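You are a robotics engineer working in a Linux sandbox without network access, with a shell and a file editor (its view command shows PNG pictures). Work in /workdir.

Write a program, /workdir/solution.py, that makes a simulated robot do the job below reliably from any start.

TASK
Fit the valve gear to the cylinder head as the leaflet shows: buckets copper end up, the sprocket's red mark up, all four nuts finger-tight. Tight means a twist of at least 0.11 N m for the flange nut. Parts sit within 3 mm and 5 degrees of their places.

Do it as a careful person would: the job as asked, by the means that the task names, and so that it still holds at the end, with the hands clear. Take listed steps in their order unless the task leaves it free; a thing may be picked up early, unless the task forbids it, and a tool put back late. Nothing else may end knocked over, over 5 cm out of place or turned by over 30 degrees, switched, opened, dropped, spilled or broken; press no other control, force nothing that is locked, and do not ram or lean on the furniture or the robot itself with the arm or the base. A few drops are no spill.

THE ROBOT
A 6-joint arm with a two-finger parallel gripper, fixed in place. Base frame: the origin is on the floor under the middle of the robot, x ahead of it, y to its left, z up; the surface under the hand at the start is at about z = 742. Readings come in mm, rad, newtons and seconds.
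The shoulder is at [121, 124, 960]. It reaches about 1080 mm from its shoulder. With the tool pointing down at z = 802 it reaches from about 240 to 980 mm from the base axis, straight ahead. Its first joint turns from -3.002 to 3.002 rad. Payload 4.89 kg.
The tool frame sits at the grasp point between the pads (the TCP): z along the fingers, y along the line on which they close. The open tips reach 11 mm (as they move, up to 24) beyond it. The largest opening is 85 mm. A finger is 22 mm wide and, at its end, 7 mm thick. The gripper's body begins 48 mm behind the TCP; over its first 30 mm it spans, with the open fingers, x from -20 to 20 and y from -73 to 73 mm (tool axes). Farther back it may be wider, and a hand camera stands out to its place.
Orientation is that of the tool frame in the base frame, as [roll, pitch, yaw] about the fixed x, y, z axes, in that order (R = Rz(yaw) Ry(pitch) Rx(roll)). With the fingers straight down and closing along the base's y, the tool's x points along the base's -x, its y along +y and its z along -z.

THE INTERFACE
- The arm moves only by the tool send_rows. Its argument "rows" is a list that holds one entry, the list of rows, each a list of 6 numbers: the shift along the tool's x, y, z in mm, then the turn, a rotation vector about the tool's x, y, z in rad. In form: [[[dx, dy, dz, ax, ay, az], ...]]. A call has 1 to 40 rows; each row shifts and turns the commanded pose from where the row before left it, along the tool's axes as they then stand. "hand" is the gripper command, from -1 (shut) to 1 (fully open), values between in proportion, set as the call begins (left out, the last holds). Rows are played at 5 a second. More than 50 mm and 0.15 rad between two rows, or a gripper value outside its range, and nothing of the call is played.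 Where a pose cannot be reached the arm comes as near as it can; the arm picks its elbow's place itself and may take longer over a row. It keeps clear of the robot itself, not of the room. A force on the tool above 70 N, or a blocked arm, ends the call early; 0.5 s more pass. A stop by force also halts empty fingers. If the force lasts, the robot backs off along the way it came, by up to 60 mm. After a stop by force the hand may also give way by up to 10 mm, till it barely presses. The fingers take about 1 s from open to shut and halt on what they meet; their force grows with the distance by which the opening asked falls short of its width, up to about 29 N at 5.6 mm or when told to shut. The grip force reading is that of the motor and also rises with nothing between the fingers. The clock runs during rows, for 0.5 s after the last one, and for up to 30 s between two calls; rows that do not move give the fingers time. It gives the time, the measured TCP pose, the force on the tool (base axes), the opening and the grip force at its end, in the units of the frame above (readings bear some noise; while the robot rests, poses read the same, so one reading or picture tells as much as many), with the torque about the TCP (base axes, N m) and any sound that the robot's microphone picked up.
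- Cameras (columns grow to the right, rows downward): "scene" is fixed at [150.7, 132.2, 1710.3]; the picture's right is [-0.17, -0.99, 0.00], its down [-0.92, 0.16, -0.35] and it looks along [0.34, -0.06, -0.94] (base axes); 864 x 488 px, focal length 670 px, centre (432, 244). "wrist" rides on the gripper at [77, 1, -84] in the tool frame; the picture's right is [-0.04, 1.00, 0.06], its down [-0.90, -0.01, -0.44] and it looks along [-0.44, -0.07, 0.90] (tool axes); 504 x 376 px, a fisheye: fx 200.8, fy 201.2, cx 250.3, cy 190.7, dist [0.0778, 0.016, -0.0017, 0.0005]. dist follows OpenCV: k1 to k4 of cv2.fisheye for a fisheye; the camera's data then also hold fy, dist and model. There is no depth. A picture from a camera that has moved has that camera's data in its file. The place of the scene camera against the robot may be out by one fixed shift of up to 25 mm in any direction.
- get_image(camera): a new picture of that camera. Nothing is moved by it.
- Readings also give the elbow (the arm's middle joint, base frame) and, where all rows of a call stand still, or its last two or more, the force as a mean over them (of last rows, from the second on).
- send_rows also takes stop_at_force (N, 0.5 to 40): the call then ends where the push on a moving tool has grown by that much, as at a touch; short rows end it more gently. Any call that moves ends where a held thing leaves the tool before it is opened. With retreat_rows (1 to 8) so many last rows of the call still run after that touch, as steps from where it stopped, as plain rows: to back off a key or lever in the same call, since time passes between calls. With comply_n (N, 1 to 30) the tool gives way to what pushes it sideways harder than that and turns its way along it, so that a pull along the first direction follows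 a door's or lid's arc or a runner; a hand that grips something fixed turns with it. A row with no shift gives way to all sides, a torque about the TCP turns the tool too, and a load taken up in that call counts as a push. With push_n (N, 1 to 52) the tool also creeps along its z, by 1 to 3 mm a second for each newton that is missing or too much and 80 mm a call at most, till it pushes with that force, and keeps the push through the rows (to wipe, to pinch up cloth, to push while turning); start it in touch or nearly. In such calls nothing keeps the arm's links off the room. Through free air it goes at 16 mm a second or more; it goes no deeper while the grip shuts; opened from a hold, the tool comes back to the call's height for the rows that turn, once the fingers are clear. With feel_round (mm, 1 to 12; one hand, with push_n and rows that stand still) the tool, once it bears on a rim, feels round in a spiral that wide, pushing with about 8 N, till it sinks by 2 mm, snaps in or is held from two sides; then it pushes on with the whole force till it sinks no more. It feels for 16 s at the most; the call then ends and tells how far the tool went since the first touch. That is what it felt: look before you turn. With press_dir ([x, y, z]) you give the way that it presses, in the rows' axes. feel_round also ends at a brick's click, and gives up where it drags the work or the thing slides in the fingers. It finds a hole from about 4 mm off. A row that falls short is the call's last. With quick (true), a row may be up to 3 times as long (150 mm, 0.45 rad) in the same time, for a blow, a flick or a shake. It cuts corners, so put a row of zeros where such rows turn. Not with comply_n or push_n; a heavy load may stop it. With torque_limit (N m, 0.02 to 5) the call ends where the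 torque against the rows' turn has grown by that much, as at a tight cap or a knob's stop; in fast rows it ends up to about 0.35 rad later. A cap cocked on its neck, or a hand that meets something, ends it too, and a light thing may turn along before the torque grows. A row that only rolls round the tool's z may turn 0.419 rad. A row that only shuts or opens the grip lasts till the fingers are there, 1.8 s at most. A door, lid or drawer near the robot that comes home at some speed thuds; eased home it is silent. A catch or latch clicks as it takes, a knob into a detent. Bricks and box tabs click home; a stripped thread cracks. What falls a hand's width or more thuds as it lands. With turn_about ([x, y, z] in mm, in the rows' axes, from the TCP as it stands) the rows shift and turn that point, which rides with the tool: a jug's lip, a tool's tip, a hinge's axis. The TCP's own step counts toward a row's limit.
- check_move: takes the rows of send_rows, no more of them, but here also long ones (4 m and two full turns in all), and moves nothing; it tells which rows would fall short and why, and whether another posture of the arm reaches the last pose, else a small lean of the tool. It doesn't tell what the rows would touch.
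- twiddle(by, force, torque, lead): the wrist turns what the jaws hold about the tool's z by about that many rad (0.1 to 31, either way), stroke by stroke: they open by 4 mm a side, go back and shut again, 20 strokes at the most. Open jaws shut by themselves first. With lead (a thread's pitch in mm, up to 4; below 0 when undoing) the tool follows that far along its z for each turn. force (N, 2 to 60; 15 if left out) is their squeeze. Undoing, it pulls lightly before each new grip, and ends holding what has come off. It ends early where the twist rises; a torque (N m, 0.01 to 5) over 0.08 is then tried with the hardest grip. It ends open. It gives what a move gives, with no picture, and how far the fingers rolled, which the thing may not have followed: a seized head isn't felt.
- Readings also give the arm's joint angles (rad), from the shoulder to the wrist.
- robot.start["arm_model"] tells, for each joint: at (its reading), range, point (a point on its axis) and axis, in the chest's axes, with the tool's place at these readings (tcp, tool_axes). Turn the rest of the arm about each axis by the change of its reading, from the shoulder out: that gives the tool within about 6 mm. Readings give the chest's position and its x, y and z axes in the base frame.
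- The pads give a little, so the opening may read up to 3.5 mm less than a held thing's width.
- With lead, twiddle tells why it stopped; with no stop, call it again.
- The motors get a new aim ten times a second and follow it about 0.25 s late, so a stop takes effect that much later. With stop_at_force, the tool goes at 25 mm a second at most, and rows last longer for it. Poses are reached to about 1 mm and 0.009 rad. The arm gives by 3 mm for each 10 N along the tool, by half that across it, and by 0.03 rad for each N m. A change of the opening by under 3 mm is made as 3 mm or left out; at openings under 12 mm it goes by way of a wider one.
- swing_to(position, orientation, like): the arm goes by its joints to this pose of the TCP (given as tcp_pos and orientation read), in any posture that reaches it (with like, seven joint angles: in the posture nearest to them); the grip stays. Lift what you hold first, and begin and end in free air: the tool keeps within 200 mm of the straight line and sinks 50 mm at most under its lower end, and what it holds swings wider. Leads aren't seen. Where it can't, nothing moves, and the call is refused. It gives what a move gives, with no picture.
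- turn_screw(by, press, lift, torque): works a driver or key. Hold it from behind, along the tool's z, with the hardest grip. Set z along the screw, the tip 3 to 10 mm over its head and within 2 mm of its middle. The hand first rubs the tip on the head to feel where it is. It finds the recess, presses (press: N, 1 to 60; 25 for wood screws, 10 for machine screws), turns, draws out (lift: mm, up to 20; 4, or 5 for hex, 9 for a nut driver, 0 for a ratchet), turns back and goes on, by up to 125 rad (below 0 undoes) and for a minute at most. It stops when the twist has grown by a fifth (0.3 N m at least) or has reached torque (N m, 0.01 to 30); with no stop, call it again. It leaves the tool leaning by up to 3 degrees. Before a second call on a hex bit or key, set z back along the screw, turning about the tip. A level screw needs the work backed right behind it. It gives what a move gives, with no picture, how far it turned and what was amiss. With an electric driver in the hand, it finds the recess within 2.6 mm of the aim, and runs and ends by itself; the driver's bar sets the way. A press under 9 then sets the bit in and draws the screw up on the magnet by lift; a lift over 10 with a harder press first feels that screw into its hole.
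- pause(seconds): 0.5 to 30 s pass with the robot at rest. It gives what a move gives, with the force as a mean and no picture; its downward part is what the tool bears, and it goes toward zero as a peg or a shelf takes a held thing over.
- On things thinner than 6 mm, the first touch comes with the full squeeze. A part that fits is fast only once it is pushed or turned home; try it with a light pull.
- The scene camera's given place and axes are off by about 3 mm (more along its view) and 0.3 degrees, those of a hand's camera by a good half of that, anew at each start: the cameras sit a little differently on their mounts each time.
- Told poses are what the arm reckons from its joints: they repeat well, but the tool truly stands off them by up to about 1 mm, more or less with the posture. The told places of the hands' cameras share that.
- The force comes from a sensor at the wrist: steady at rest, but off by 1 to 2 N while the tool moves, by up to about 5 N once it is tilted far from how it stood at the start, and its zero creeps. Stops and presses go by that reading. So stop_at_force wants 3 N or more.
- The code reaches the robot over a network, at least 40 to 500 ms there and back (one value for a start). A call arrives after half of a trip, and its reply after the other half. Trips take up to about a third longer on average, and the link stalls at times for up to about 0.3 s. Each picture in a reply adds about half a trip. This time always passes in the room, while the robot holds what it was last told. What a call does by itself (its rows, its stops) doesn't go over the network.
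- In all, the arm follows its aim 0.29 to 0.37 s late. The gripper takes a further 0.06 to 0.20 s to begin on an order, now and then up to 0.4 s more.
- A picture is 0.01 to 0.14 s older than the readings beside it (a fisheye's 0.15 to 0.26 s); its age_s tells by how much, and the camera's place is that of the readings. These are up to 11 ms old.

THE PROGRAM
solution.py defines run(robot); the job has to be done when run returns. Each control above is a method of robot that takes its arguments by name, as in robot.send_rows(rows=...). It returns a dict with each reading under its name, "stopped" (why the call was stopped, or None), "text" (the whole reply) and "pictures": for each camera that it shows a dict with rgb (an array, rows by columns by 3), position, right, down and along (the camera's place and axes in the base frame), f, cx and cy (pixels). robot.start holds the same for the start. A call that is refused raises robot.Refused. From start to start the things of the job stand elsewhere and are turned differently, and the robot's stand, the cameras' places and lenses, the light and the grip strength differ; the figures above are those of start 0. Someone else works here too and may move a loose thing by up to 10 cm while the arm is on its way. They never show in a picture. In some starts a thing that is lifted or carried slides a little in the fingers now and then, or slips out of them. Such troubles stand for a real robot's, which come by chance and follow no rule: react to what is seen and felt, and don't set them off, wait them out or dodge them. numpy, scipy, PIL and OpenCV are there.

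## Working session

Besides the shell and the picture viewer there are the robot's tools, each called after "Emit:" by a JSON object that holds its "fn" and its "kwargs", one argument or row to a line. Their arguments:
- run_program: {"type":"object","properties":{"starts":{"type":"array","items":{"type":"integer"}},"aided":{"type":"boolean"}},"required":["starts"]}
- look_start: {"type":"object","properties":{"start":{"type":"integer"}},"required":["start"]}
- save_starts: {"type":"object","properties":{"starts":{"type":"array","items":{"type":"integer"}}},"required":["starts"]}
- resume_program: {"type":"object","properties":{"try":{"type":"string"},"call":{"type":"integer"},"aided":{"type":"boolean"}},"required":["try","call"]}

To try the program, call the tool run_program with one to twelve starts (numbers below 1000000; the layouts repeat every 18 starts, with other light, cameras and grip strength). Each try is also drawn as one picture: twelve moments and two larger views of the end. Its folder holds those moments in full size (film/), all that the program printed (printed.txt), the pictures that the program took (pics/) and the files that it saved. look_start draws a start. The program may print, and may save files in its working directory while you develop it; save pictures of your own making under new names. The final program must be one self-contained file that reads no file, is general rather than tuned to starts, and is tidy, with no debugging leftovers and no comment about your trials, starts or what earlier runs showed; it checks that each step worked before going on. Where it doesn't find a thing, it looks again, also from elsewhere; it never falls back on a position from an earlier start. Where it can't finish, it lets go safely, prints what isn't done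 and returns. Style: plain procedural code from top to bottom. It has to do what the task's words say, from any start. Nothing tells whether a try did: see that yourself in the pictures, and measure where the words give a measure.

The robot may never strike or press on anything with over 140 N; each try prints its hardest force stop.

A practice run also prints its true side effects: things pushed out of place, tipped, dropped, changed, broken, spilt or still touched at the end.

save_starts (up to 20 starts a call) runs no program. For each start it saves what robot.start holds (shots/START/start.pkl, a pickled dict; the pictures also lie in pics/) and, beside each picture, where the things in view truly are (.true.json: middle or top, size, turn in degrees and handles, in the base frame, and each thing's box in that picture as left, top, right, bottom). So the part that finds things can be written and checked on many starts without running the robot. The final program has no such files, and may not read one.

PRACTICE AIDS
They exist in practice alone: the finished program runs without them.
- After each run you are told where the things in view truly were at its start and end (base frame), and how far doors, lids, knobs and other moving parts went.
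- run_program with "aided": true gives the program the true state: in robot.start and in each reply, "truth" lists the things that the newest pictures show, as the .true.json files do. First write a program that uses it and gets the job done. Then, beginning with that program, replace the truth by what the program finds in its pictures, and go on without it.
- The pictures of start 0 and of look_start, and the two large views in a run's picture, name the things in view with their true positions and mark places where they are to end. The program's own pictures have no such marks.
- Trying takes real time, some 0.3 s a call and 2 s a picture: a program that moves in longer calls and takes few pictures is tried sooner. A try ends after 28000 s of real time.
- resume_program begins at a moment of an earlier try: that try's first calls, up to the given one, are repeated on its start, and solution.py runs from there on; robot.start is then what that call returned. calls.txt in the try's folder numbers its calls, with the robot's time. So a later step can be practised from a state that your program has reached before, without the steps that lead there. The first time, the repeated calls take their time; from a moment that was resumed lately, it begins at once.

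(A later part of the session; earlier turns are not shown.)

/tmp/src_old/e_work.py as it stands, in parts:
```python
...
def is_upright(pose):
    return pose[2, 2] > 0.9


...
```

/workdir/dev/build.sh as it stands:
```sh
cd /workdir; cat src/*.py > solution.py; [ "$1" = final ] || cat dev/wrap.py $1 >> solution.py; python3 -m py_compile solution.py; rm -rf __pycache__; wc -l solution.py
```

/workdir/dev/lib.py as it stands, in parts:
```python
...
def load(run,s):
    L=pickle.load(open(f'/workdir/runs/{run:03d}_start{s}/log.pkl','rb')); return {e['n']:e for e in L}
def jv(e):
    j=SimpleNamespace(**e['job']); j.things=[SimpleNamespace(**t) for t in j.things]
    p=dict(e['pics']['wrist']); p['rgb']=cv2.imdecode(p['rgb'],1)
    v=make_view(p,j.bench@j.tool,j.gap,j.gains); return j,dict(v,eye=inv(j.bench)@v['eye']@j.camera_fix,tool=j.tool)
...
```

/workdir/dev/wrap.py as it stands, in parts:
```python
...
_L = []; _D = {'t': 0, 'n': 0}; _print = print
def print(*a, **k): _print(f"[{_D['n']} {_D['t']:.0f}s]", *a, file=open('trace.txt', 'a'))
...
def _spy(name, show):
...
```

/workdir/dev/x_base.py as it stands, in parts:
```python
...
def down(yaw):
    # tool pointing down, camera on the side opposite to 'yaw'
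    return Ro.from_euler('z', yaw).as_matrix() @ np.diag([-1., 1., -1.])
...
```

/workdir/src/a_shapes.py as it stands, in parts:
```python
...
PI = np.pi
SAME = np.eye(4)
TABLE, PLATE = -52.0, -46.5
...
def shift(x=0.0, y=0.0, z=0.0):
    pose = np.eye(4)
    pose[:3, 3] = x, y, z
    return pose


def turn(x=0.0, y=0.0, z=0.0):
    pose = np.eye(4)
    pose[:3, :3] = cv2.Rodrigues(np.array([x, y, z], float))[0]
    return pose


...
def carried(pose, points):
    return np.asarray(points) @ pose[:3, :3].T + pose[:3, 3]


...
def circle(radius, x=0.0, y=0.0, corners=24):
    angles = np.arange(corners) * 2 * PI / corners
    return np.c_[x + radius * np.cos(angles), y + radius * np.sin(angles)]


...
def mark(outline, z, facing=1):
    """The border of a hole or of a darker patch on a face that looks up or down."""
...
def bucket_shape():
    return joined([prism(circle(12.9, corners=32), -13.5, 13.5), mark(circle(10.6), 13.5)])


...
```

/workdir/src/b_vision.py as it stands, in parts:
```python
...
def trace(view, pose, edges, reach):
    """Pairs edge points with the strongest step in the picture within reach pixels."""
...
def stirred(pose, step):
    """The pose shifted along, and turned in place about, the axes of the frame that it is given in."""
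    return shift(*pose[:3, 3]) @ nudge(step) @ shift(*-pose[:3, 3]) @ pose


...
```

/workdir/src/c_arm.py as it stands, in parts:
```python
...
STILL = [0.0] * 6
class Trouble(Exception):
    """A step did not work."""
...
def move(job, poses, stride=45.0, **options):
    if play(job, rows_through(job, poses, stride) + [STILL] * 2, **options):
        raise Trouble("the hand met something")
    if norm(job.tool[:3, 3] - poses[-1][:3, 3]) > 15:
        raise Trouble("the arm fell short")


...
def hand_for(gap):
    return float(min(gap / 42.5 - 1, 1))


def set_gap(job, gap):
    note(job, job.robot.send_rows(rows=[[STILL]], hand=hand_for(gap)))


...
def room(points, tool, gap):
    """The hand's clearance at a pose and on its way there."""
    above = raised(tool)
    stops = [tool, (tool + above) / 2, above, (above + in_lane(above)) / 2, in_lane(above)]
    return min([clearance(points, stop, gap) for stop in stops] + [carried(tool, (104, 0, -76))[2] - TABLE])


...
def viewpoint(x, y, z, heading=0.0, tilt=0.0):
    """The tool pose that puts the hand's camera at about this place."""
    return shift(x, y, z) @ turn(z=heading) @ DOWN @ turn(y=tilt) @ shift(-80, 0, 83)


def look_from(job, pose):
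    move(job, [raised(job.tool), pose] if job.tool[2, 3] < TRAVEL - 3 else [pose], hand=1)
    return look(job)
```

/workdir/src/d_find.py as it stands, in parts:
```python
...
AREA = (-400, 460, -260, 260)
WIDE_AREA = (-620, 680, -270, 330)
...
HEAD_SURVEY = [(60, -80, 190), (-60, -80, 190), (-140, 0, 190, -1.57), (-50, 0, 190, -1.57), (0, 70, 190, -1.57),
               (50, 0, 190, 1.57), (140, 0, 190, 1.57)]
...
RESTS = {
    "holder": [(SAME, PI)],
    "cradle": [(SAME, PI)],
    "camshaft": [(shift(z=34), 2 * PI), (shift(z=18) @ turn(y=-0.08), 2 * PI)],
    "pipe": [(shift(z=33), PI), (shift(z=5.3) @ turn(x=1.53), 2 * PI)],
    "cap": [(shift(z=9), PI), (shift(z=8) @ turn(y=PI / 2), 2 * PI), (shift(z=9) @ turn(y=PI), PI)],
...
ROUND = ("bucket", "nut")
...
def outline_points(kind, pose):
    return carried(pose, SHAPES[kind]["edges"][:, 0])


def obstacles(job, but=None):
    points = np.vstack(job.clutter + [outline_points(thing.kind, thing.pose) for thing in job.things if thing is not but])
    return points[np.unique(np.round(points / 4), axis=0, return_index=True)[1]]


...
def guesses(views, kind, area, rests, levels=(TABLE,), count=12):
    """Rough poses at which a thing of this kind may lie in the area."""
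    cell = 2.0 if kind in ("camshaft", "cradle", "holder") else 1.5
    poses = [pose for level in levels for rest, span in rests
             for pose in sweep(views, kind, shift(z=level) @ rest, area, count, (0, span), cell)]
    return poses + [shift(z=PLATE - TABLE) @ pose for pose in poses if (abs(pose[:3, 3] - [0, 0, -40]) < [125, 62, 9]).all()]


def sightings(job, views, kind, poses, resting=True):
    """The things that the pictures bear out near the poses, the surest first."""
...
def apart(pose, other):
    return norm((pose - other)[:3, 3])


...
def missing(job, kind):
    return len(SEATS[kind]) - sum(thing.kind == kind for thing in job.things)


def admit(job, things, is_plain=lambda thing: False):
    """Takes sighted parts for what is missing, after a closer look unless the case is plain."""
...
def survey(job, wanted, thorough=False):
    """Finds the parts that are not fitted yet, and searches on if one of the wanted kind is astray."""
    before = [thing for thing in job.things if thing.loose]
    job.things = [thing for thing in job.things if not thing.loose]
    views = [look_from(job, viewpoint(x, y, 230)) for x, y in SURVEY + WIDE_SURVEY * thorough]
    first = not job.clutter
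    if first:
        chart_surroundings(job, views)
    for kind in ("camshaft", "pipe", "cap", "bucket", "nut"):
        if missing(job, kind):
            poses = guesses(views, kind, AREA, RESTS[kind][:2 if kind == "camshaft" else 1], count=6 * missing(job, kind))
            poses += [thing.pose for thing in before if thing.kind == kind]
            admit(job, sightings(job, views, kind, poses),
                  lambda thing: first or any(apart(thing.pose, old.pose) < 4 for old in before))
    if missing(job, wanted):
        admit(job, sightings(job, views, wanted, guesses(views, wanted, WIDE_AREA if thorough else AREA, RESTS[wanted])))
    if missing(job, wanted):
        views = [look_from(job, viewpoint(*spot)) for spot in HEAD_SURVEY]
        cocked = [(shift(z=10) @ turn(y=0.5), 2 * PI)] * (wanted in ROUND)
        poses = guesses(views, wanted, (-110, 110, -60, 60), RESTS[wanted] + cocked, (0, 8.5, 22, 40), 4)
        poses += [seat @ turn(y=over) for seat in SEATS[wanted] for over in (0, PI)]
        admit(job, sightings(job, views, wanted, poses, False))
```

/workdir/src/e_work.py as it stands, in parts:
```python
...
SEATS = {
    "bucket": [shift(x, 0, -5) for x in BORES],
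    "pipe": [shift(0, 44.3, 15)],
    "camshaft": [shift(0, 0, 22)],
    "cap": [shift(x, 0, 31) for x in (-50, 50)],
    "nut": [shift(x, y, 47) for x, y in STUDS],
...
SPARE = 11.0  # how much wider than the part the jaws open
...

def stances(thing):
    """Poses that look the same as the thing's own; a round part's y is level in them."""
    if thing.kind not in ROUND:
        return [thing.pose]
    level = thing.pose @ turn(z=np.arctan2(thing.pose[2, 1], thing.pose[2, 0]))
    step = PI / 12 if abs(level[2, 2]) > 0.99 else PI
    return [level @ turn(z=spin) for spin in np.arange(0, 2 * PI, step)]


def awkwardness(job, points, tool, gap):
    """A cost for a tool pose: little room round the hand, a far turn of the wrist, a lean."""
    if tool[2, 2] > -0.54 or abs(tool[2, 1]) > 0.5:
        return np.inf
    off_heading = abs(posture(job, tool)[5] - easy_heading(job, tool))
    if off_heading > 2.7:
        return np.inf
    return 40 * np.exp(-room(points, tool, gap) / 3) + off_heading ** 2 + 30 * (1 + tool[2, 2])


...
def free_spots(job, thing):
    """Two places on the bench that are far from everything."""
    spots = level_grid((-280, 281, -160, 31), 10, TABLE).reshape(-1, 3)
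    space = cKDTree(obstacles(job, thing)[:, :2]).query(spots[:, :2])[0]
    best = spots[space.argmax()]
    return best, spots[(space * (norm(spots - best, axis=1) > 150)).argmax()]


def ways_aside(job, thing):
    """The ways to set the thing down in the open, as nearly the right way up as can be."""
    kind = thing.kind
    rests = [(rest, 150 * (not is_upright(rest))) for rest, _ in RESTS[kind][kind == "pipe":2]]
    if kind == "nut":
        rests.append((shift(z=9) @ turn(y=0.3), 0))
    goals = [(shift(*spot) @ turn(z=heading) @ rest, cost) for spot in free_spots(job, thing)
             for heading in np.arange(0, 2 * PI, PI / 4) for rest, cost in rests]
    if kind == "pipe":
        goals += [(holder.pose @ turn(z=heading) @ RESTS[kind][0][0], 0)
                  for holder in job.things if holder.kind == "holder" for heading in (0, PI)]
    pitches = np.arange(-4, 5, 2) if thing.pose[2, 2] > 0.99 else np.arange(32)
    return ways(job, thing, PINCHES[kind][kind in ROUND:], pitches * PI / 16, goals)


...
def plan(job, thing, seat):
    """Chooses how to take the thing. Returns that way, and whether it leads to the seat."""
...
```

View /workdir/v/a.png

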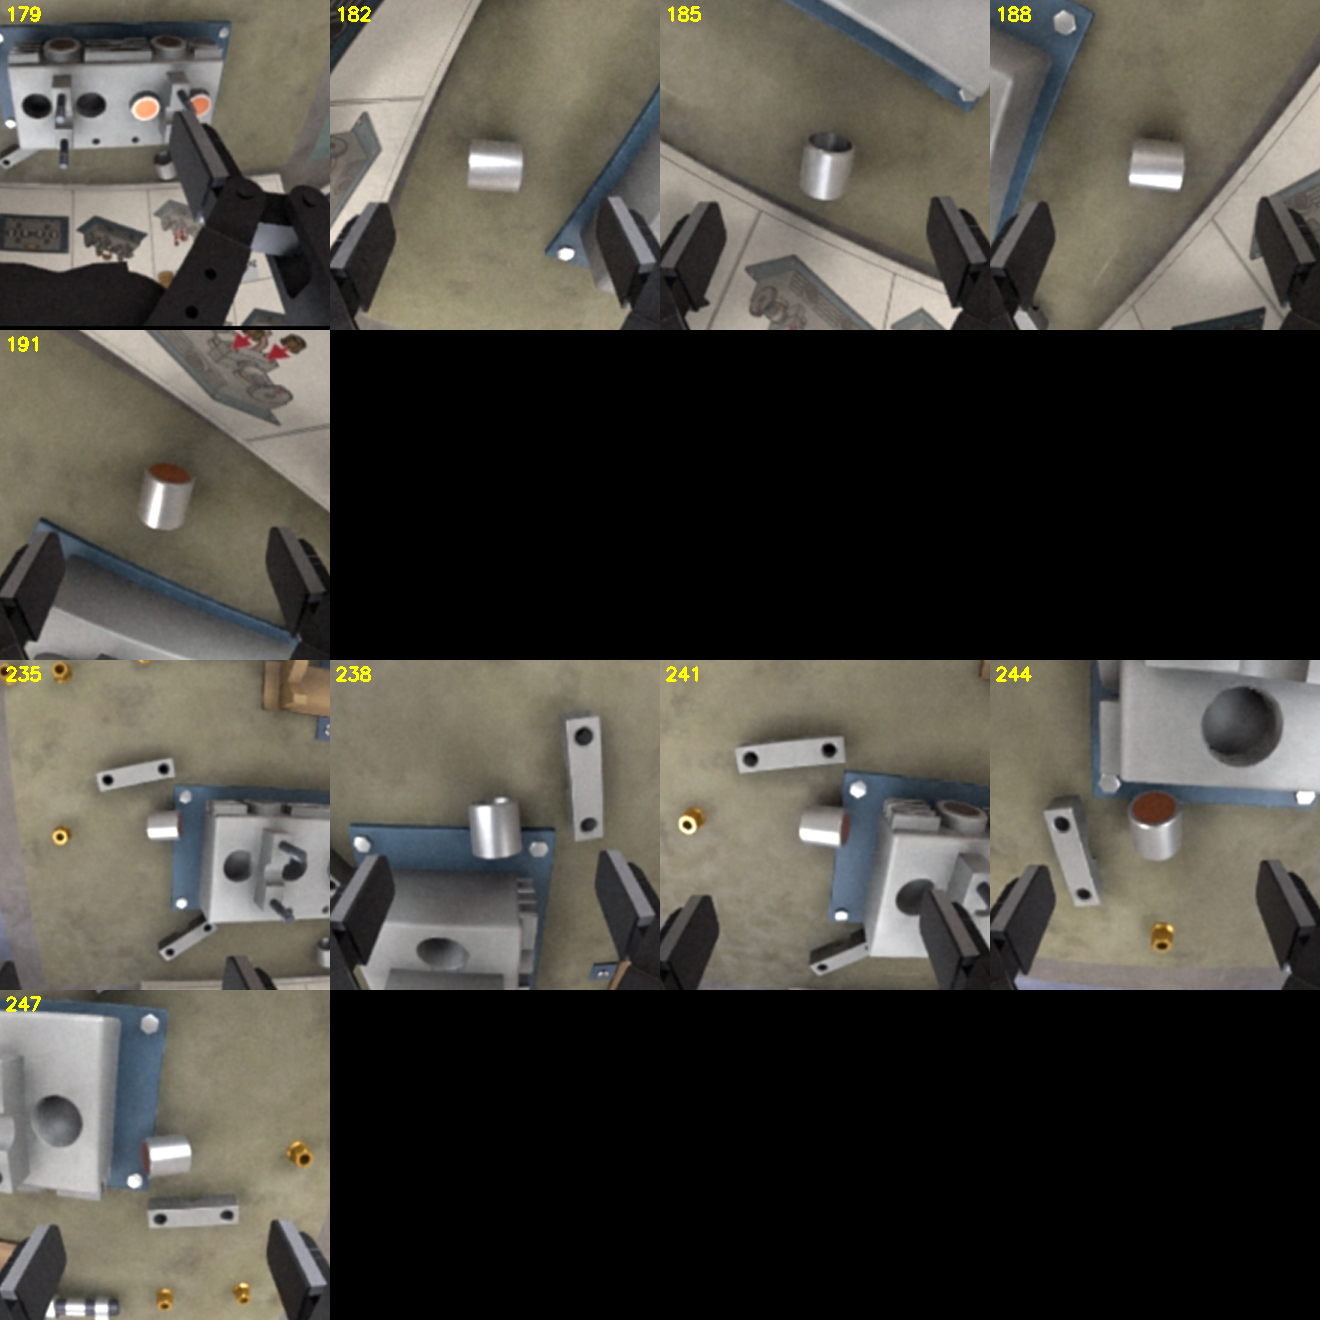

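```bash
cd /workdir && python3 - <<'EOF'
p='src/e_work.py'; s=open(p).read()
old=s[s.index('def stances'):s.index('def awkwardness')]
new='''def stances(thing):
    """Poses that look the same as the thing's own; the x axis of a fallen round part points down."""
    pose = thing.pose
    if thing.kind not in ROUND:
        return [pose]
    if abs(pose[2, 2]) > 0.99:
        return [pose @ turn(z=spin) for spin in np.arange(0, 2 * PI, PI / 12)]
    return [pose @ turn(z=np.arctan2(-pose[2, 1], -pose[2, 0]))]


'''
open(p,'w').write(s.replace(old,new))
EOF
cat > dev/t13.py <<'EOF'
exec(open('/workdir/dev/lib.py').read())
import warnings; warnings.simplefilter('ignore')
def can_reach(job,poses): return True
rng=np.random.default_rng(int(sys.argv[1])); from collections import Counter; C=Counter()
for s in (3,16,26,2,12,14)[int(sys.argv[1])%2::2]:
    L=load(13,s); E=[e for e in L.values() if 'pics' in e]
    for kind in ('bucket','nut','cap','pipe'):
      for k in range(8):
        job,_=jv(E[14]); ths=[t for t in job.things if t.kind==kind]; thing=ths[k%len(ths)]; pts=obstacles(job,thing)
        ri=rng.integers(kind=='pipe',len(RESTS[kind]))
        for _ in range(500):
            xy=thing.pose[:2,3]+rng.normal(0,35,2); onp=(abs(xy)<[124,61]).all()
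            p=shift(*xy,PLATE if onp else TABLE)@turn(z=rng.uniform(0,7))@RESTS[kind][ri][0]
            o=outline_points(kind,p); low=pts[(pts[:,2]>-44)&(pts[:,2]<max(o[:,2].max(),-20))]
            if not ((abs(o[:,0])<98)&(abs(o[:,1])<54)).any() and cKDTree(low[:,:2]).query(o[:,:2])[0].min()>4 and -225<xy[1]<max(125,thing.pose[1,3]): break
        thing.pose=p; out=[]; worst=20; t0=time.time(); direct=False
        try:
            for step in range(5):
                way,direct=plan(job,thing,SEATS[kind][0]); r=room(pts,way.pose@way.grip,way.width+SPARE); r2=room(pts,way.goal@way.grip,way.width+8) ; worst=min(worst,r,r2)
                out.append(f"c{way.cost:.0f} r{r:.0f}/{r2:.0f} w{way.width} z{way.goal[2,2]:.1f}")
                if direct: break
                thing.pose=way.goal if not(kind=='nut' and is_upright(way.goal)) else shift(*way.goal[:2,3],-45)
        except Trouble as t: out.append('NO WAY')
        ok=direct and worst>-1.5; C[kind,int(ri),ok,len(out)]+=1
        if not ok: print(s,kind,ri,p[:3,3].round(),p[:3,2].round(1),' > '.join(out),f'{time.time()-t0:.0f}s')
print(sorted(C.items()))
EOF
(python3 dev/t13.py 0 > /tmp/o0 2>&1 & python3 dev/t13.py 1 > /tmp/o1 2>&1; wait); cat /tmp/o0 /tmp/o1 | sed 's/np.//g'
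```

```text
3 bucket 1 [-133.   17.  -39.] [-0.2 -1.   0. ] c160 r5/20 w27 z0.0 > c130 r-3/8 w26 z1.0 > c15 r20/3 w26 z1.0 1s
3 cap 1 [140. -61. -44.] [-1.  0.  0.] c155 r8/20 w18 z0.0 > c150 r20/20 w18 z0.0 > c150 r20/20 w18 z0.0 > c150 r20/20 w18 z0.0 > c150 r20/20 w18 z0.0 4s
26 bucket 2 [ -66. -115.  -38.] [-0. -0. -1.] c320 r-4/20 w26 z0.0 > c23 r20/8 w26 z1.0 > c15 r20/3 w26 z1.0 2s
26 pipe 1 [-184. -198.  -47.] [1.  0.1 0. ] c143 r-3/20 w46 z1.0 > c4 r20/20 w12 z1.0 1s
26 pipe 1 [-179.  -75.  -47.] [-0.8  0.6  0. ] c127 r-2/20 w46 z1.0 > c4 r20/20 w12 z1.0 1s
12 cap 1 [-69.  88. -44.] [-0.9  0.5  0. ] c130 r-3/18 w66 z1.0 > c1 r20/14 w16 z1.0 1s
12 cap 1 [-69. 105. -44.] [-0.9  0.5  0. ] c101 r-2/18 w66 z1.0 > c1 r20/14 w16 z1.0 1s
12 pipe 1 [-183. -195.  -47.] [0.5 0.9 0. ] c159 r-4/8 w46 z1.0 > c4 r20/20 w12 z1.0 1s
[(('bucket', 0, True_, 1), 7), (('bucket', 1, False_, 3), 1), (('bucket', 1, True_, 2), 7), (('bucket', 1, True_, 3), 3), (('bucket', 2, False_, 3), 1), (('bucket', 2, True_, 3), 5), (('cap', 0, True_, 1), 8), (('cap', 1, False_, 2), 2), (('cap', 1, False, 5), 1), (('cap', 1, True_, 2), 4), (('cap', 1, True_, 3), 2), (('cap', 2, True_, 3), 7), (('nut', 0, True_, 1), 8), (('nut', 0, True_, 2), 1), (('nut', 1, True_, 2), 5), (('nut', 1, True_, 3), 3), (('nut', 2, True_, 3), 7), (('pipe', 1, False_, 2), 3), (('pipe', 1, True_, 2), 19), (('pipe', 1, True_, 3), 2)]
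16 bucket 1 [-274. -124.  -39.] [ 0.7 -0.7  0. ] c113 r-3/20 w26 z1.0 > c15 r20/3 w26 z1.0 1s
16 nut 1 [253. -75. -45.] [ 0.2  1.  -0.2] c138 r-3/16 w15 z1.0 > c4 r20/7 w13.8 z1.0 1s
16 nut 0 [-42. -73. -45.] [0. 0. 1.] c70 r-2/7 w13.8 z1.0 0s
16 nut 2 [-36.  86. -45.] [-0. -0. -1.] c351 r-3/-1 w15 z-0.2 > c38 r5/16 w15 z1.0 > c4 r20/7 w13.8 z1.0 2s
16 cap 2 [278. 164. -43.] [ 0. -0. -1.] NO WAY 0s
16 cap 2 [271. 154. -43.] [-0.  0. -1.] NO WAY 0s
16 cap 2 [219.  15. -43.] [-0.  0. -1.] c475 r-6/2 w66 z0.0 > c151 r17/20 w66 z0.0 > c46 r20/4 w66 z1.0 > c1 r20/14 w16 z1.0 2s
16 cap 0 [244. 167. -43.] [0. 0. 1.] c117 r-2/6 w16 z1.0 > c1 r20/14 w16 z1.0 0s
16 pipe 1 [-151. -198.  -47.] [0.6 0.8 0. ] c120 r-3/8 w46 z1.0 > c4 r20/20 w12 z1.0 1s
16 pipe 1 [-214.  -95.  -47.] [ 0.4 -0.9  0. ] c132 r-3/16 w46 z1.0 > c4 r20/20 w12 z1.0 1s
2 bucket 1 [-200.   -1.  -39.] [ 0.9 -0.4  0. ] c111 r-2/8 w26 z1.0 > c15 r20/3 w26 z1.0 1s
2 cap 2 [207. -50. -43.] [-0. -0. -1.] c804 r-8/2 w66 z0.0 > c45 r15/4 w66 z1.0 > c3 r20/14 w16 z1.0 1s
2 cap 2 [  1. 124. -43.] [ 0.  0. -1.] NO WAY 0s
2 pipe 1 [-204. -193.  -47.] [0.6 0.8 0. ] c148 r-3/19 w46 z1.0 > c4 r20/20 w12 z1.0 1s
14 bucket 1 [142. -37. -39.] [ 0.8 -0.6  0. ] c91 r-2/13 w26 z1.0 > c15 r20/3 w26 z1.0 1s
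14 cap 0 [159. -63. -43.] [0. 0. 1.] c71 r-2/14 w16 z1.0 0s
14 pipe 1 [-214.  -93.  -47.] [ 0.3 -0.9  0. ] c158 r-3/18 w46 z1.0 > c4 r20/20 w12 z1.0 1s
[(('bucket', 0, True_, 1), 9), (('bucket', 1, False_, 2), 3), (('bucket', 1, True_, 2), 3), (('bucket', 1, True_, 3), 1), (('bucket', 2, True_, 3), 8), (('cap', 0, False_, 1), 1), (('cap', 0, False_, 2), 1), (('cap', 0, True_, 1), 6), (('cap', 1, True_, 2), 5), (('cap', 1, True_, 3), 1), (('cap', 2, False, 1), 3), (('cap', 2, False_, 3), 1), (('cap', 2, False_, 4), 1), (('cap', 2, True_, 3), 5), (('nut', 0, False_, 1), 1), (('nut', 0, True_, 1), 5), (('nut', 1, False_, 2), 1), (('nut', 1, True_, 2), 5), (('nut', 1, True_, 3), 2), (('nut', 2, False_, 3), 1), (('nut', 2, True_, 3), 9), (('pipe', 1, False_, 2), 4), (('pipe', 1, True_, 2), 17), (('pipe', 1, True_, 3), 3)]
```

```bash
cd /workdir && python3 - <<'EOF'
p='src/e_work.py'; s=open(p).read()
s=s.replace('''    return 40 * np.exp(-room(points, tool, gap) / 3) + off_heading ** 2 + 30 * (1 + tool[2, 2])
''','''    space = room(points, tool, gap)
    return 30 * np.exp(-space / 3) + 100 * max(0.5 - space, 0) + off_heading ** 2 + 30 * (1 + tool[2, 2])
''')
s=s.replace('''    rests = [(rest, 150 * (not is_upright(rest))) for rest, _ in RESTS[kind][kind == "pipe":2]]
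''','''    rests = [(rest, 150 * (1 - rest[2, 2])) for rest, _ in RESTS[kind][kind == "pipe":]]
''')
s=s.replace('''    goals = [(shift(*spot) @ turn(z=heading) @ rest, cost) for spot in free_spots(job, thing)
             for heading in np.arange(0, 2 * PI, PI / 4) for rest, cost in rests]
''','''    goals = [(shift(*spot) @ turn(z=heading) @ rest, cost) for spot in free_spots(job, thing)
             for heading in np.arange(0, 2 * PI, PI / 4) for rest, cost in rests]
    # A lying part is easiest to stand up when its top points away from the robot.
    goals = [(goal, cost - 15 * goal[1, 2]) for goal, cost in goals]
''')
open(p,'w').write(s)
EOF
cat > dev/t14.py <<'EOF'
exec(open('/workdir/dev/lib.py').read())
import warnings; warnings.simplefilter('ignore')
L=load(13,14); E=[e for e in L.values() if 'pics' in e and 63<e['n']<92]
job,_=jv(E[-1]); V=[jv(e)[1] for e in E]; print([e['n'] for e in E])
for name,views in (('survey',V[:6]),('both',V[:13])):
    t0=time.time(); G=guesses(views,'bucket',AREA,RESTS['bucket'])
    print(name,[(i,p[:3,3].round(),p[:3,2].round(1)) for i,p in enumerate(G) if norm(p[:2,3]-[134,-28])<15],time.time()-t0)
    for resting in (True,False):
        t0=time.time(); print('  ',resting,[(t.pose[:3,3].round(),t.pose[:3,2].round(1),round(t.score,2)) for t in sightings(job,views,'bucket',G,resting)],time.time()-t0)
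EOF
python3 dev/t14.py | sed 's/array//g;s/np.float64//g'
```

```text
[66, 68, 70, 72, 74, 76, 78, 80, 82, 84, 86, 88, 90]
survey [(4, ([138., -24., -38.]), ([0., 0., 1.])), (12, ([138., -28., -39.]), ([-1. , -0.2,  0. ])), (21, ([140., -28., -39.]), ([1. , 0.2, 0. ])), (29, ([137., -24., -38.]), ([ 0.,  0., -1.]))] 1.3104002475738525
   True [] 0.3690636157989502
   False [(([134., -28., -36.]), ([-0.9, -0.1,  0.3]), (0.73))] 0.7358441352844238
both [(6, ([137., -26., -38.]), ([0., 0., 1.])), (13, ([137., -28., -39.]), ([-1. , -0.2,  0. ])), (14, ([137., -28., -39.]), ([1. , 0.2, 0. ])), (17, ([137., -26., -39.]), ([ 0.2, -1. ,  0. ])), (20, ([137., -26., -39.]), ([-0.2,  1. ,  0. ])), (30, ([137., -26., -38.]), ([ 0.,  0., -1.]))] 1.8544511795043945
   True [(([136., -27., -39.]), ([-1. , -0.1,  0. ]), (0.67))] 0.3526134490966797
   False [(([134., -27., -36.]), ([-0.9, -0.1,  0.3]), (0.84))] 0.7017393112182617
```

```bash
cd /workdir && python3 - <<'EOF'
p='src/d_find.py'; s=open(p).read()
old=s[s.index('    if missing(job, wanted):\n        admit'):]
new='''    if missing(job, wanted):
        close = [look_from(job, viewpoint(*spot)) for spot in HEAD_SURVEY]
        cocked = [(shift(z=10) @ turn(y=0.5), 2 * PI)] * (wanted in ROUND)
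        poses = guesses(views + close, wanted, WIDE_AREA if thorough else AREA, RESTS[wanted])
        poses += guesses(close, wanted, (-110, 110, -60, 60), RESTS[wanted] + cocked, (0, 8.5, 22, 40), 4)
        poses += [seat @ turn(y=over) for seat in SEATS[wanted] for over in (0, PI)]
        admit(job, sightings(job, views + close, wanted, poses, False))


'''
open(p,'w').write(s.replace(old,new))
p='src/a_shapes.py'; s=open(p).read()
s=s.replace("mark(circle(10.6), 13.5)])","mark(circle(10.6), 13.5), mark(circle(11), -13.5, -1)])")
open(p,'w').write(s)
EOF
tail -c 200 src/c_arm.py | cat -A | tail -4
cat > dev/x6.py <<'EOF'

# practice only: lets parts fall on purpose
_rng = np.random.default_rng(); _insert = insert; _left = {'bucket': 1, 'pipe': 1, 'cap': 1, 'nut': 1, 'camshaft': int(_rng.random() < .5)}
def insert(job, kind, way, held):
    if _left[kind] and apart(way.goal, SAME) < 110:
        _left[kind] -= 1
        t = job.tool; up = shift(z=_rng.uniform(35, 70)) @ t
        far = shift(z=40) @ up if kind != 'camshaft' else up
        lean = _rng.uniform(-.5, .5, 2) * (kind != 'camshaft') * (t[1, 3] < 60)
        move(job, [up, far, stirred(far, [*_rng.uniform(-12, 12, 2), 0, *lean, 0])], 20)
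        job.robot.send_rows(rows=[[STILL]], hand=hand_for(job.gap + 25)); set_gap(job, 0)
        raise Trouble('TEST DROP ' + kind)
    return _insert(job, kind, way, held)
EOF
cat >> dev/wrap.py <<'EOF'
def _truth(j, kind, p):
    names = {'tappet bucket': 'bucket', 'oil pipe': 'pipe', 'camshaft': 'camshaft', 'bearing cap': 'cap', 'flange nut': 'nut'}
    tr = [(carried(inv(j.bench), t['centre']).round(1), t['tilt']) for t in _L[-1]['reply'].get('truth') or [] if names.get(t['name']) == kind]
    return ' TRUE %s %s' % min(tr, key=lambda t: norm(t[0] - p[:3, 3])) if tr else ''
_spy('examine', lambda r, j, k, p: _truth(j, k, p))
_spy('time_camshaft', lambda r, j, t: _truth(j, 'camshaft', t.pose))
EOF
sh dev/build.sh dev/x6.py
```

```text
    move(job, [raised(job.tool), pose] if job.tool[2, 3] < TRAVEL - 3 else [pose], hand=1)$
    return look(job)$
$
$
1256 solution.py
```

Emit:
{"fn": "run_program", "kwargs": {
  "starts": [16,26,2,12,14,10],
  "aided": true
}}

```text
start 16: the program ran to its end; ended at 1156 s after 584 calls; force stops 0; side effects: cam pipe is still touched; picture: runs/014_start16/film.png
truly, at the start (base frame, mm): tappet bucket middle [614.0, -199.0, 747.0], turned -65.0 degrees; tappet bucket middle [435.0, -152.0, 747.0], turned 46.0 degrees; tappet bucket middle [567.0, -56.0, 747.0], turned -53.0 degrees; tappet bucket middle [557.0, -225.0, 747.0], turned -171.0 degrees; camshaft middle [262.0, -222.0, 753.0], turned 35.0 degrees; bearing cap middle [301.0, -484.0, 743.0], turned 49.0 degrees; bearing cap middle [415.0, -643.0, 743.0], turned -170.0 degrees; oil pipe middle [473.0, -93.0, 767.0], turned -131.0 degrees; flange nut middle [441.0, -238.0, 741.0], turned -74.0 degrees; flange nut middle [526.0, -379.0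, 741.0], turned 119.0 degrees; flange nut middle [337.0, -436.0, 741.0], turned -66.0 degrees; flange nut middle [234.0, -451.0, 741.0], turned -159.0 degrees; large yellow gear middle [627.0, -91.0, 741.0], turned -79.0 degrees; large red gear middle [562.0, 43.0, 741.0], turned -130.0 degrees; pillar nut middle [731.0, -103.0, 741.0], turned -74.0 degrees; chain sprocket middle [709.0, -2.0, 741.0], turned -179.0 degrees
truly, at the end (base frame, mm): tappet bucket middle [463.0, -323.0, 781.0], turned -165.0 degrees; tappet bucket middle [496.0, -286.0, 781.0], turned 1.0 degrees; tappet bucket middle [430.0, -361.0, 781.0], turned -167.0 degrees; tappet bucket middle [397.0, -398.0, 781.0], turned 150.0 degrees; camshaft middle [262.0, -222.0, 753.0], turned 35.0 degrees; bearing cap middle [301.0, -484.0, 743.0], turned 49.0 degrees; bearing cap middle [415.0, -643.0, 743.0], turned -170.0 degrees; flange nut middle [441.0, -238.0, 741.0], turned -74.0 degrees; flange nut middle [526.0, -379.0, 741.0], turned 119.0 degrees; flange nut middle [337.0, -436.0, 741.0], turned -66.0 degrees; flange nut middle [234.0, -451.0, 741.0], turned -159.0 degrees; large yellow gear middle [627.0, -91.0, 741.0], turned -79.0 degrees; pillar nut middle [731.0, -103.0, 741.0], turned -74.0 degrees; chain sprocket middle [709.0, -2.0, 741.0], turned -179.0 degrees; pillar nut middle [772.0, -51.0, 741.0], turned -108.0 degrees; large red gear middle [562.0, 43.0, 741.0], turned -130.0 degrees

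start 26: the program ran to its end; ended at 1261 s after 660 calls; force stops 0; side effects: none; picture: runs/014_start26/film.png
truly, at the start (base frame, mm): tappet bucket middle [481.0, -309.0, 763.0], turned 110.0 degrees; tappet bucket middle [359.0, -381.0, 763.0], turned -173.0 degrees; tappet bucket middle [627.0, -275.0, 763.0], turned 31.0 degrees; tappet bucket middle [568.0, -369.0, 763.0], turned -82.0 degrees; camshaft middle [299.0, -338.0, 784.0], turned -130.0 degrees; bearing cap middle [107.0, -591.0, 759.0], turned -106.0 degrees; bearing cap middle [237.0, -546.0, 759.0], turned -136.0 degrees; oil pipe middle [430.0, -198.0, 783.0], turned -130.0 degrees; flange nut middle [253.0, -484.0, 757.0], turned -19.0 degrees; flange nut middle [120.0, -508.0, 757.0], turned -126.0 degrees; flange nut middle [274.0, -676.0, 757.0], turned -133.0 degrees; flange nut middle [402.0, -588.0, 757.0], turned -100.0 degrees; valve gear leaflet middle [617.0, -606.0, 882.0], turned -128.0 degrees; large yellow gear middle [557.0, -125.0, 757.0], turned -176.0 degrees; pillar nut middle [708.0, -205.0, 757.0], turned -102.0 degrees
truly, at the end (base frame, mm): tappet bucket middle [457.0, -390.0, 797.0], turned 152.0 degrees; tappet bucket middle [425.0, -429.0, 797.0], turned 98.0 degrees; tappet bucket middle [393.0, -467.0, 797.0], turned -51.0 degrees; tappet bucket middle [361.0, -505.0, 797.0], turned -160.0 degrees; camshaft middle [306.0, -330.0, 786.0], turned -130.0 degrees; bearing cap middle [107.0, -591.0, 759.0], turned -106.0 degrees; bearing cap middle [237.0, -546.0, 759.0], turned -136.0 degrees; oil pipe middle [442.0, -477.0, 817.0], turned -130.0 degrees; flange nut middle [253.0, -484.0, 757.0], turned -19.0 degrees; flange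 nut middle [120.0, -508.0, 757.0], turned -126.0 degrees; flange nut middle [274.0, -676.0, 757.0], turned -133.0 degrees; flange nut middle [402.0, -588.0, 757.0], turned -100.0 degrees; valve gear leaflet middle [617.0, -606.0, 882.0], turned -128.0 degrees

start 2: the program ran to its end; ended at 2512 s after 1263 calls; force stops 0; side effects: none; picture: runs/014_start2/film.png
truly, at the start (base frame, mm): tappet bucket middle [485.0, -223.0, 748.0], turned 45.0 degrees; tappet bucket middle [399.0, -334.0, 748.0], turned -99.0 degrees; tappet bucket middle [628.0, -433.0, 748.0], turned -95.0 degrees; tappet bucket middle [514.0, -376.0, 748.0], turned -119.0 degrees; camshaft middle [180.0, -456.0, 753.0], turned 57.0 degrees; bearing cap middle [450.0, -617.0, 743.0], turned 147.0 degrees; bearing cap middle [139.0, -600.0, 743.0], turned 104.0 degrees; oil pipe middle [439.0, -274.0, 767.0], turned -142.0 degrees; flange nut middle [140.0, -654.0, 741.0], turned -75.0 degrees; flange nut middle [165.0, -689.0, 741.0], turned 116.0 degrees; flange nut middle [249.0, -595.0, 741.0], turned 0.0 degrees; flange nut middle [265.0, -687.0, 741.0], turned -104.0 degrees
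truly, at the end (base frame, mm): tappet bucket middle [309.0, -561.0, 782.0], turned 48.0 degrees; tappet bucket middle [388.0, -499.0, 782.0], turned -153.0 degrees; tappet bucket middle [427.0, -468.0, 782.0], turned 151.0 degrees; camshaft middle [359.0, -521.0, 808.0], turned -142.0 degrees; bearing cap middle [407.0, -483.0, 817.0], turned -142.0 degrees; bearing cap middle [605.0, -365.0, 742.0], turned -52.0 degrees; oil pipe middle [394.0, -550.0, 801.0], turned -142.0 degrees; flange nut middle [147.0, -662.0, 741.0], turned -71.0 degrees; flange nut middle [165.0, -689.0, 741.0], turned 116.0 degrees; flange nut middle [249.0, -595.0, 741.0], turned 0.0 degrees; flange nut middle [265.0, -687.0, 741.0], turned -104.0 degrees; large yellow gear middle [619.0, -300.0, 741.0], turned -173.0 degrees; pillar nut middle [697.0, -350.0, 741.0], turned -163.0 degrees; chain sprocket middle [698.0, -250.0, 742.0], turned -94.0 degrees; pillar nut middle [742.0, -292.0, 741.0], turned 178.0 degrees; large blue gear middle [688.0, -158.0, 741.0], turned -136.0 degrees

start 12: the program ran to its end; ended at 761 s after 377 calls; force stops 0; side effects: none; picture: runs/014_start12/film.png
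truly, at the start (base frame, mm): tappet bucket middle [603.0, -232.0, 763.0], turned -165.0 degrees; tappet bucket middle [211.0, -470.0, 763.0], turned 125.0 degrees; tappet bucket middle [523.0, -273.0, 763.0], turned -145.0 degrees; tappet bucket middle [375.0, -372.0, 763.0], turned -39.0 degrees; camshaft middle [647.0, -355.0, 768.0], turned -145.0 degrees; bearing cap middle [487.0, -502.0, 758.0], turned 113.0 degrees; bearing cap middle [327.0, -769.0, 758.0], turned 101.0 degrees; oil pipe middle [474.0, -214.0, 782.0], turned -139.0 degrees; flange nut middle [326.0, -417.0, 756.0], turned -126.0 degrees; flange nut middle [432.0, -553.0, 756.0], turned 23.0 degrees; flange nut middle [294.0, -528.0, 756.0], turned 133.0 degrees; flange nut middle [373.0, -600.0, 756.0], turned 55.0 degrees; scrap tray middle [100.0, -654.0, 764.0], turned -117.0 degrees
truly, at the end (base frame, mm): tappet bucket middle [471.0, -408.0, 797.0], turned 91.0 degrees; tappet bucket middle [433.0, -441.0, 797.0], turned 78.0 degrees; tappet bucket middle [550.0, -228.0, 762.0], turned 128.0 degrees; tappet bucket middle [395.0, -474.0, 797.0], turned -128.0 degrees; camshaft middle [648.0, -356.0, 768.0], turned -145.0 degrees; bearing cap middle [487.0, -502.0, 758.0], turned 113.0 degrees; bearing cap middle [327.0, -769.0, 758.0], turned 101.0 degrees; oil pipe middle [474.0, -214.0, 782.0], turned -139.0 degrees; flange nut middle [326.0, -417.0, 756.0], turned -126.0 degrees; flange nut middle [432.0, -553.0, 756.0], turned 23.0 degrees; flange nut middle [294.0, -528.0, 756.0], turned 133.0 degrees; flange nut middle [373.0, -600.0, 756.0], turned 55.0 degrees; clogged cartridge middle [-165.0, -723.0, 779.0], turned -131.0 degrees; sealing collar middle [-87.0, -726.0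, 754.0], turned -135.0 degrees; filter cover middle [-54.0, -626.0, 784.0], turned -138.0 degrees; new cartridge middle [-197.0, -901.0, 779.0], turned -164.0 degrees

start 14: the program ran to its end; ended at 2348 s after 905 calls; force stops 0; side effects: none; picture: runs/014_start14/film.png
truly, at the start (base frame, mm): tappet bucket middle [466.0, -191.0, 757.0], turned -120.0 degrees; tappet bucket middle [223.0, -539.0, 757.0], turned 115.0 degrees; tappet bucket middle [528.0, -286.0, 757.0], turned -162.0 degrees; tappet bucket middle [452.0, -467.0, 757.0], turned -132.0 degrees; camshaft middle [211.0, -308.0, 763.0], turned 49.0 degrees; bearing cap middle [342.0, -588.0, 753.0], turned -10.0 degrees; bearing cap middle [189.0, -506.0, 753.0], turned -36.0 degrees; oil pipe middle [401.0, -201.0, 777.0], turned -136.0 degrees; flange nut middle [46.0, -513.0, 751.0], turned -60.0 degrees; flange nut middle [124.0, -423.0, 751.0], turned -145.0 degrees; flange nut middle [175.0, -593.0, 751.0], turned 52.0 degrees; flange nut middle [82.0, -483.0, 751.0], turned -115.0 degrees; filter cover middle [-98.0, -627.0, 779.0], turned -126.0 degrees; scrap tray middle [40.0, -718.0, 759.0], turned -121.0 degrees
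truly, at the end (base frame, mm): tappet bucket middle [372.0, -429.0, 791.0], turned 137.0 degrees; tappet bucket middle [409.0, -395.0, 791.0], turned 27.0 degrees; camshaft middle [346.0, -456.0, 818.0], turned -136.0 degrees; bearing cap middle [391.0, -413.0, 827.0], turned 44.0 degrees; flange nut middle [132.0, -386.0, 751.0], turned 73.0 degrees; flange nut middle [407.0, -430.0, 843.0], turned 92.0 degrees; flange nut middle [374.0, -395.0, 843.0], turned -61.0 degrees

start 10: the program ran to its end; ended at 985 s after 550 calls; force stops 0; side effects: none; picture: runs/014_start10/film.png
truly, at the start (base frame, mm): tappet bucket middle [550.0, -77.0, 750.0], turned 127.0 degrees; tappet bucket middle [605.0, -201.0, 750.0], turned -147.0 degrees; tappet bucket middle [691.0, -190.0, 750.0], turned -83.0 degrees; tappet bucket middle [505.0, -197.0, 750.0], turned -28.0 degrees; camshaft middle [447.0, -86.0, 756.0], turned 45.0 degrees; bearing cap middle [364.0, -515.0, 746.0], turned -55.0 degrees; bearing cap middle [251.0, -445.0, 746.0], turned 29.0 degrees; oil pipe middle [486.0, -121.0, 770.0], turned -133.0 degrees; flange nut middle [259.0, -343.0, 744.0], turned -45.0 degrees; flange nut middle [142.0, -481.0, 744.0], turned -144.0 degrees; flange nut middle [345.0, -378.0, 744.0], turned -37.0 degrees; flange nut middle [197.0, -375.0, 744.0], turned -99.0 degrees; valve gear leaflet middle [614.0, -520.0, 870.0], turned -141.0 degrees; scrap tray middle [209.0, -619.0, 752.0], turned -148.0 degrees
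truly, at the end (base frame, mm): tappet bucket middle [437.0, -388.0, 784.0], turned 10.0 degrees; tappet bucket middle [402.0, -425.0, 784.0], turned 22.0 degrees; tappet bucket middle [505.0, -315.0, 784.0], turned -145.0 degrees; tappet bucket middle [471.0, -352.0, 784.0], turned -120.0 degrees; camshaft middle [446.0, -85.0, 756.0], turned 45.0 degrees; bearing cap middle [364.0, -515.0, 746.0], turned -55.0 degrees; bearing cap middle [251.0, -445.0, 746.0], turned 29.0 degrees; oil pipe middle [467.0, -111.0, 754.0], turned -99.0 degrees; flange nut middle [259.0, -343.0, 744.0], turned -45.0 degrees; flange nut middle [142.0, -481.0, 744.0], turned -144.0 degrees; flange nut middle [345.0, -378.0, 744.0], turned -37.0 degrees; flange nut middle [197.0, -375.0, 744.0], turned -99.0 degrees; valve gear leaflet middle [616.0, -521.0, 870.0], turned -142.0 degrees; scrap tray middle [210.0, -622.0, 752.0], turned -148.0 degrees
```

```bash
cd /workdir; cat > dev/tr.sh <<'EOF'
# sh dev/tr.sh RUN START FROM TO : trace without surveys
awk -v a=${3:-0} -v b=${4:-99999} '{n=substr($1,2)+0; if ($0 !~ /^\[[0-9]+ [0-9]+s\]/ || (n>=a && n<=b)) print}' runs/$(printf %03d $1)_start$2/trace.txt | grep -vE 'survey|calibrate|sank and' | sed -E 's/ +/ /g; s/\[ /[/g; s/ \]/]/g; s/ [0-9]+s\]/]/; s/-0\. /0 /g; s/\. / /g; s/\.\]/]/g' | cut -c1-170
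EOF
for s in 16 12; do echo == $s; sh dev/tr.sh 14 $s | grep -vE 'direct True|held_now|press|pick' ; done
```

```text
== 16
[42] Trying again: TEST DROP bucket
[68] examine nut [-24.7 83.9 -44.9] [0 0 0] -> [-24.6 83.8 -44.5] [-0.6 0.3 -0] 0.95
[68] examine TRUE [-24 85 -44.7] 0
[94] examine bucket [-193.9 -31.9 -38.8] [91.1 54.6 -35.5] -> [-193.3 -31.9 -38.9] [91.8 12.9 -35.5] 0.76
[94] examine TRUE [-193.5 -31.3 -39.6] 90
[148] Trying again: the bucket is not where it was
[174] examine bucket [-386.8 -75.3 -38.7] [0.1 0.2 0] -> [-386.9 -75.6 -39.5] [-0.1 1 0] 0.85
[174] examine TRUE [-387.4 -74.4 -40.2] 0
[199] plan bucket direct False cost 23 w 26 take [-200 -41.4 -23 0.5 -0.4 -0.6] give [161.8 -138.2 -27.4 -0.7 0.7 -0.8] room 6.9
[228] examine bucket [150 -150 -38.5] [0 0 -135] -> [149.3 -150.7 -38.2] [0.2 -0.5 -135] 0.91
[228] examine TRUE [150.5 -150.5 -39.2] 0
[265] Trying again: TEST DROP pipe
[305] examine pipe [-312.4 -35.2 -45.9] [91.3 -10 138.6] -> nothing
[305] examine TRUE [-111.1 -482.9 -711.1] 166
[305] Trying again: no pipe is to be seen
[361] examine pipe [-305.4 -36.3 -42.7] [87.4 2.7 -163.6] -> nothing
[361] examine TRUE [-111.1 -482.9 -711.1] 166
[374] examine pipe [-307.7 -23.6 -43.3] [89.4 -2.6 7.4] -> nothing
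[374] examine TRUE [-111.1 -482.9 -711.1] 166
[374] Trying again: no pipe is to be seen
[430] examine pipe [-306 -35.9 -41.9] [89.8 4.4 -168.8] -> nothing
[430] examine TRUE [-111.1 -482.9 -711.1] 167
[443] examine pipe [-307.4 -23.6 -42.8] [91.7 -2.4 6.8] -> nothing
[443] examine TRUE [-111.1 -482.9 -711.1] 167
[443] Trying again: no pipe is to be seen
[499] examine pipe [-305.4 -36.6 -42.8] [85.5 2.5 -164.4] -> nothing
[499] examine TRUE [-111.1 -482.9 -711.1] 167
[512] examine pipe [-308.3 -23.6 -43.5] [86.7 -0.4 7.5] -> nothing
[512] examine TRUE [-111.1 -482.9 -711.1] 167
[512] Trying again: no pipe is to be seen
[568] examine pipe [-305.6 -36.4 -43] [85.4 2.2 -165.9] -> nothing
[568] examine TRUE [-110.3 -482.2 -711.1] 168
[581] examine pipe [-307.5 -23.7 -42.6] [90.9 -2.1 6.6] -> nothing
[581] examine TRUE [-110.3 -482.2 -711.1] 168
[581] Trying again: no pipe is to be seen
[583] Stopped: a pipe could not be fitted Not fitted: 1 x pipe, 1 x camshaft, 2 x cap, 4 x nut.
[584] END cpu 142
== 12
[43] Trying again: TEST DROP bucket
[217] Trying again: no bucket is to be seen
[245] Trying again: no bucket is to be seen
[301] examine bucket [554.4 -129.2 -45.5] [-13.2 -20.7 3.1] -> [556.2 -125.8 -52.4] [-17.9 -8.2 32.6] 0.72
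[301] examine TRUE [25.4 0.5 -4.2] 0
[314] Trying again: the jaws do not hold the bucket as they should
[363] examine bucket [644.8 -187.3 -66.7] [-176.6 -19.3 179.3] -> [644.8 -187.3 -66.7] [-176.6 -19.3 179.3] 0.10
[363] examine TRUE [25.4 0.5 -4.2] 0
[369] plan bucket direct False cost 388 w 26 take [650.7 -186.3 -25.5 0 0.1 -1.4] give [194.2 -165.8 2.4 0.1 -0.1 -0.8] room 20.0
[371] Trying again: the bucket is not where it was
[374] Trying again: the arm fell short
[376] Stopped: the arm fell short Not fitted: 1 x bucket, 1 x pipe, 1 x camshaft, 2 x cap, 4 x nut.
[377] The hand could not be drawn back: the arm fell short
[377] END cpu 123
```

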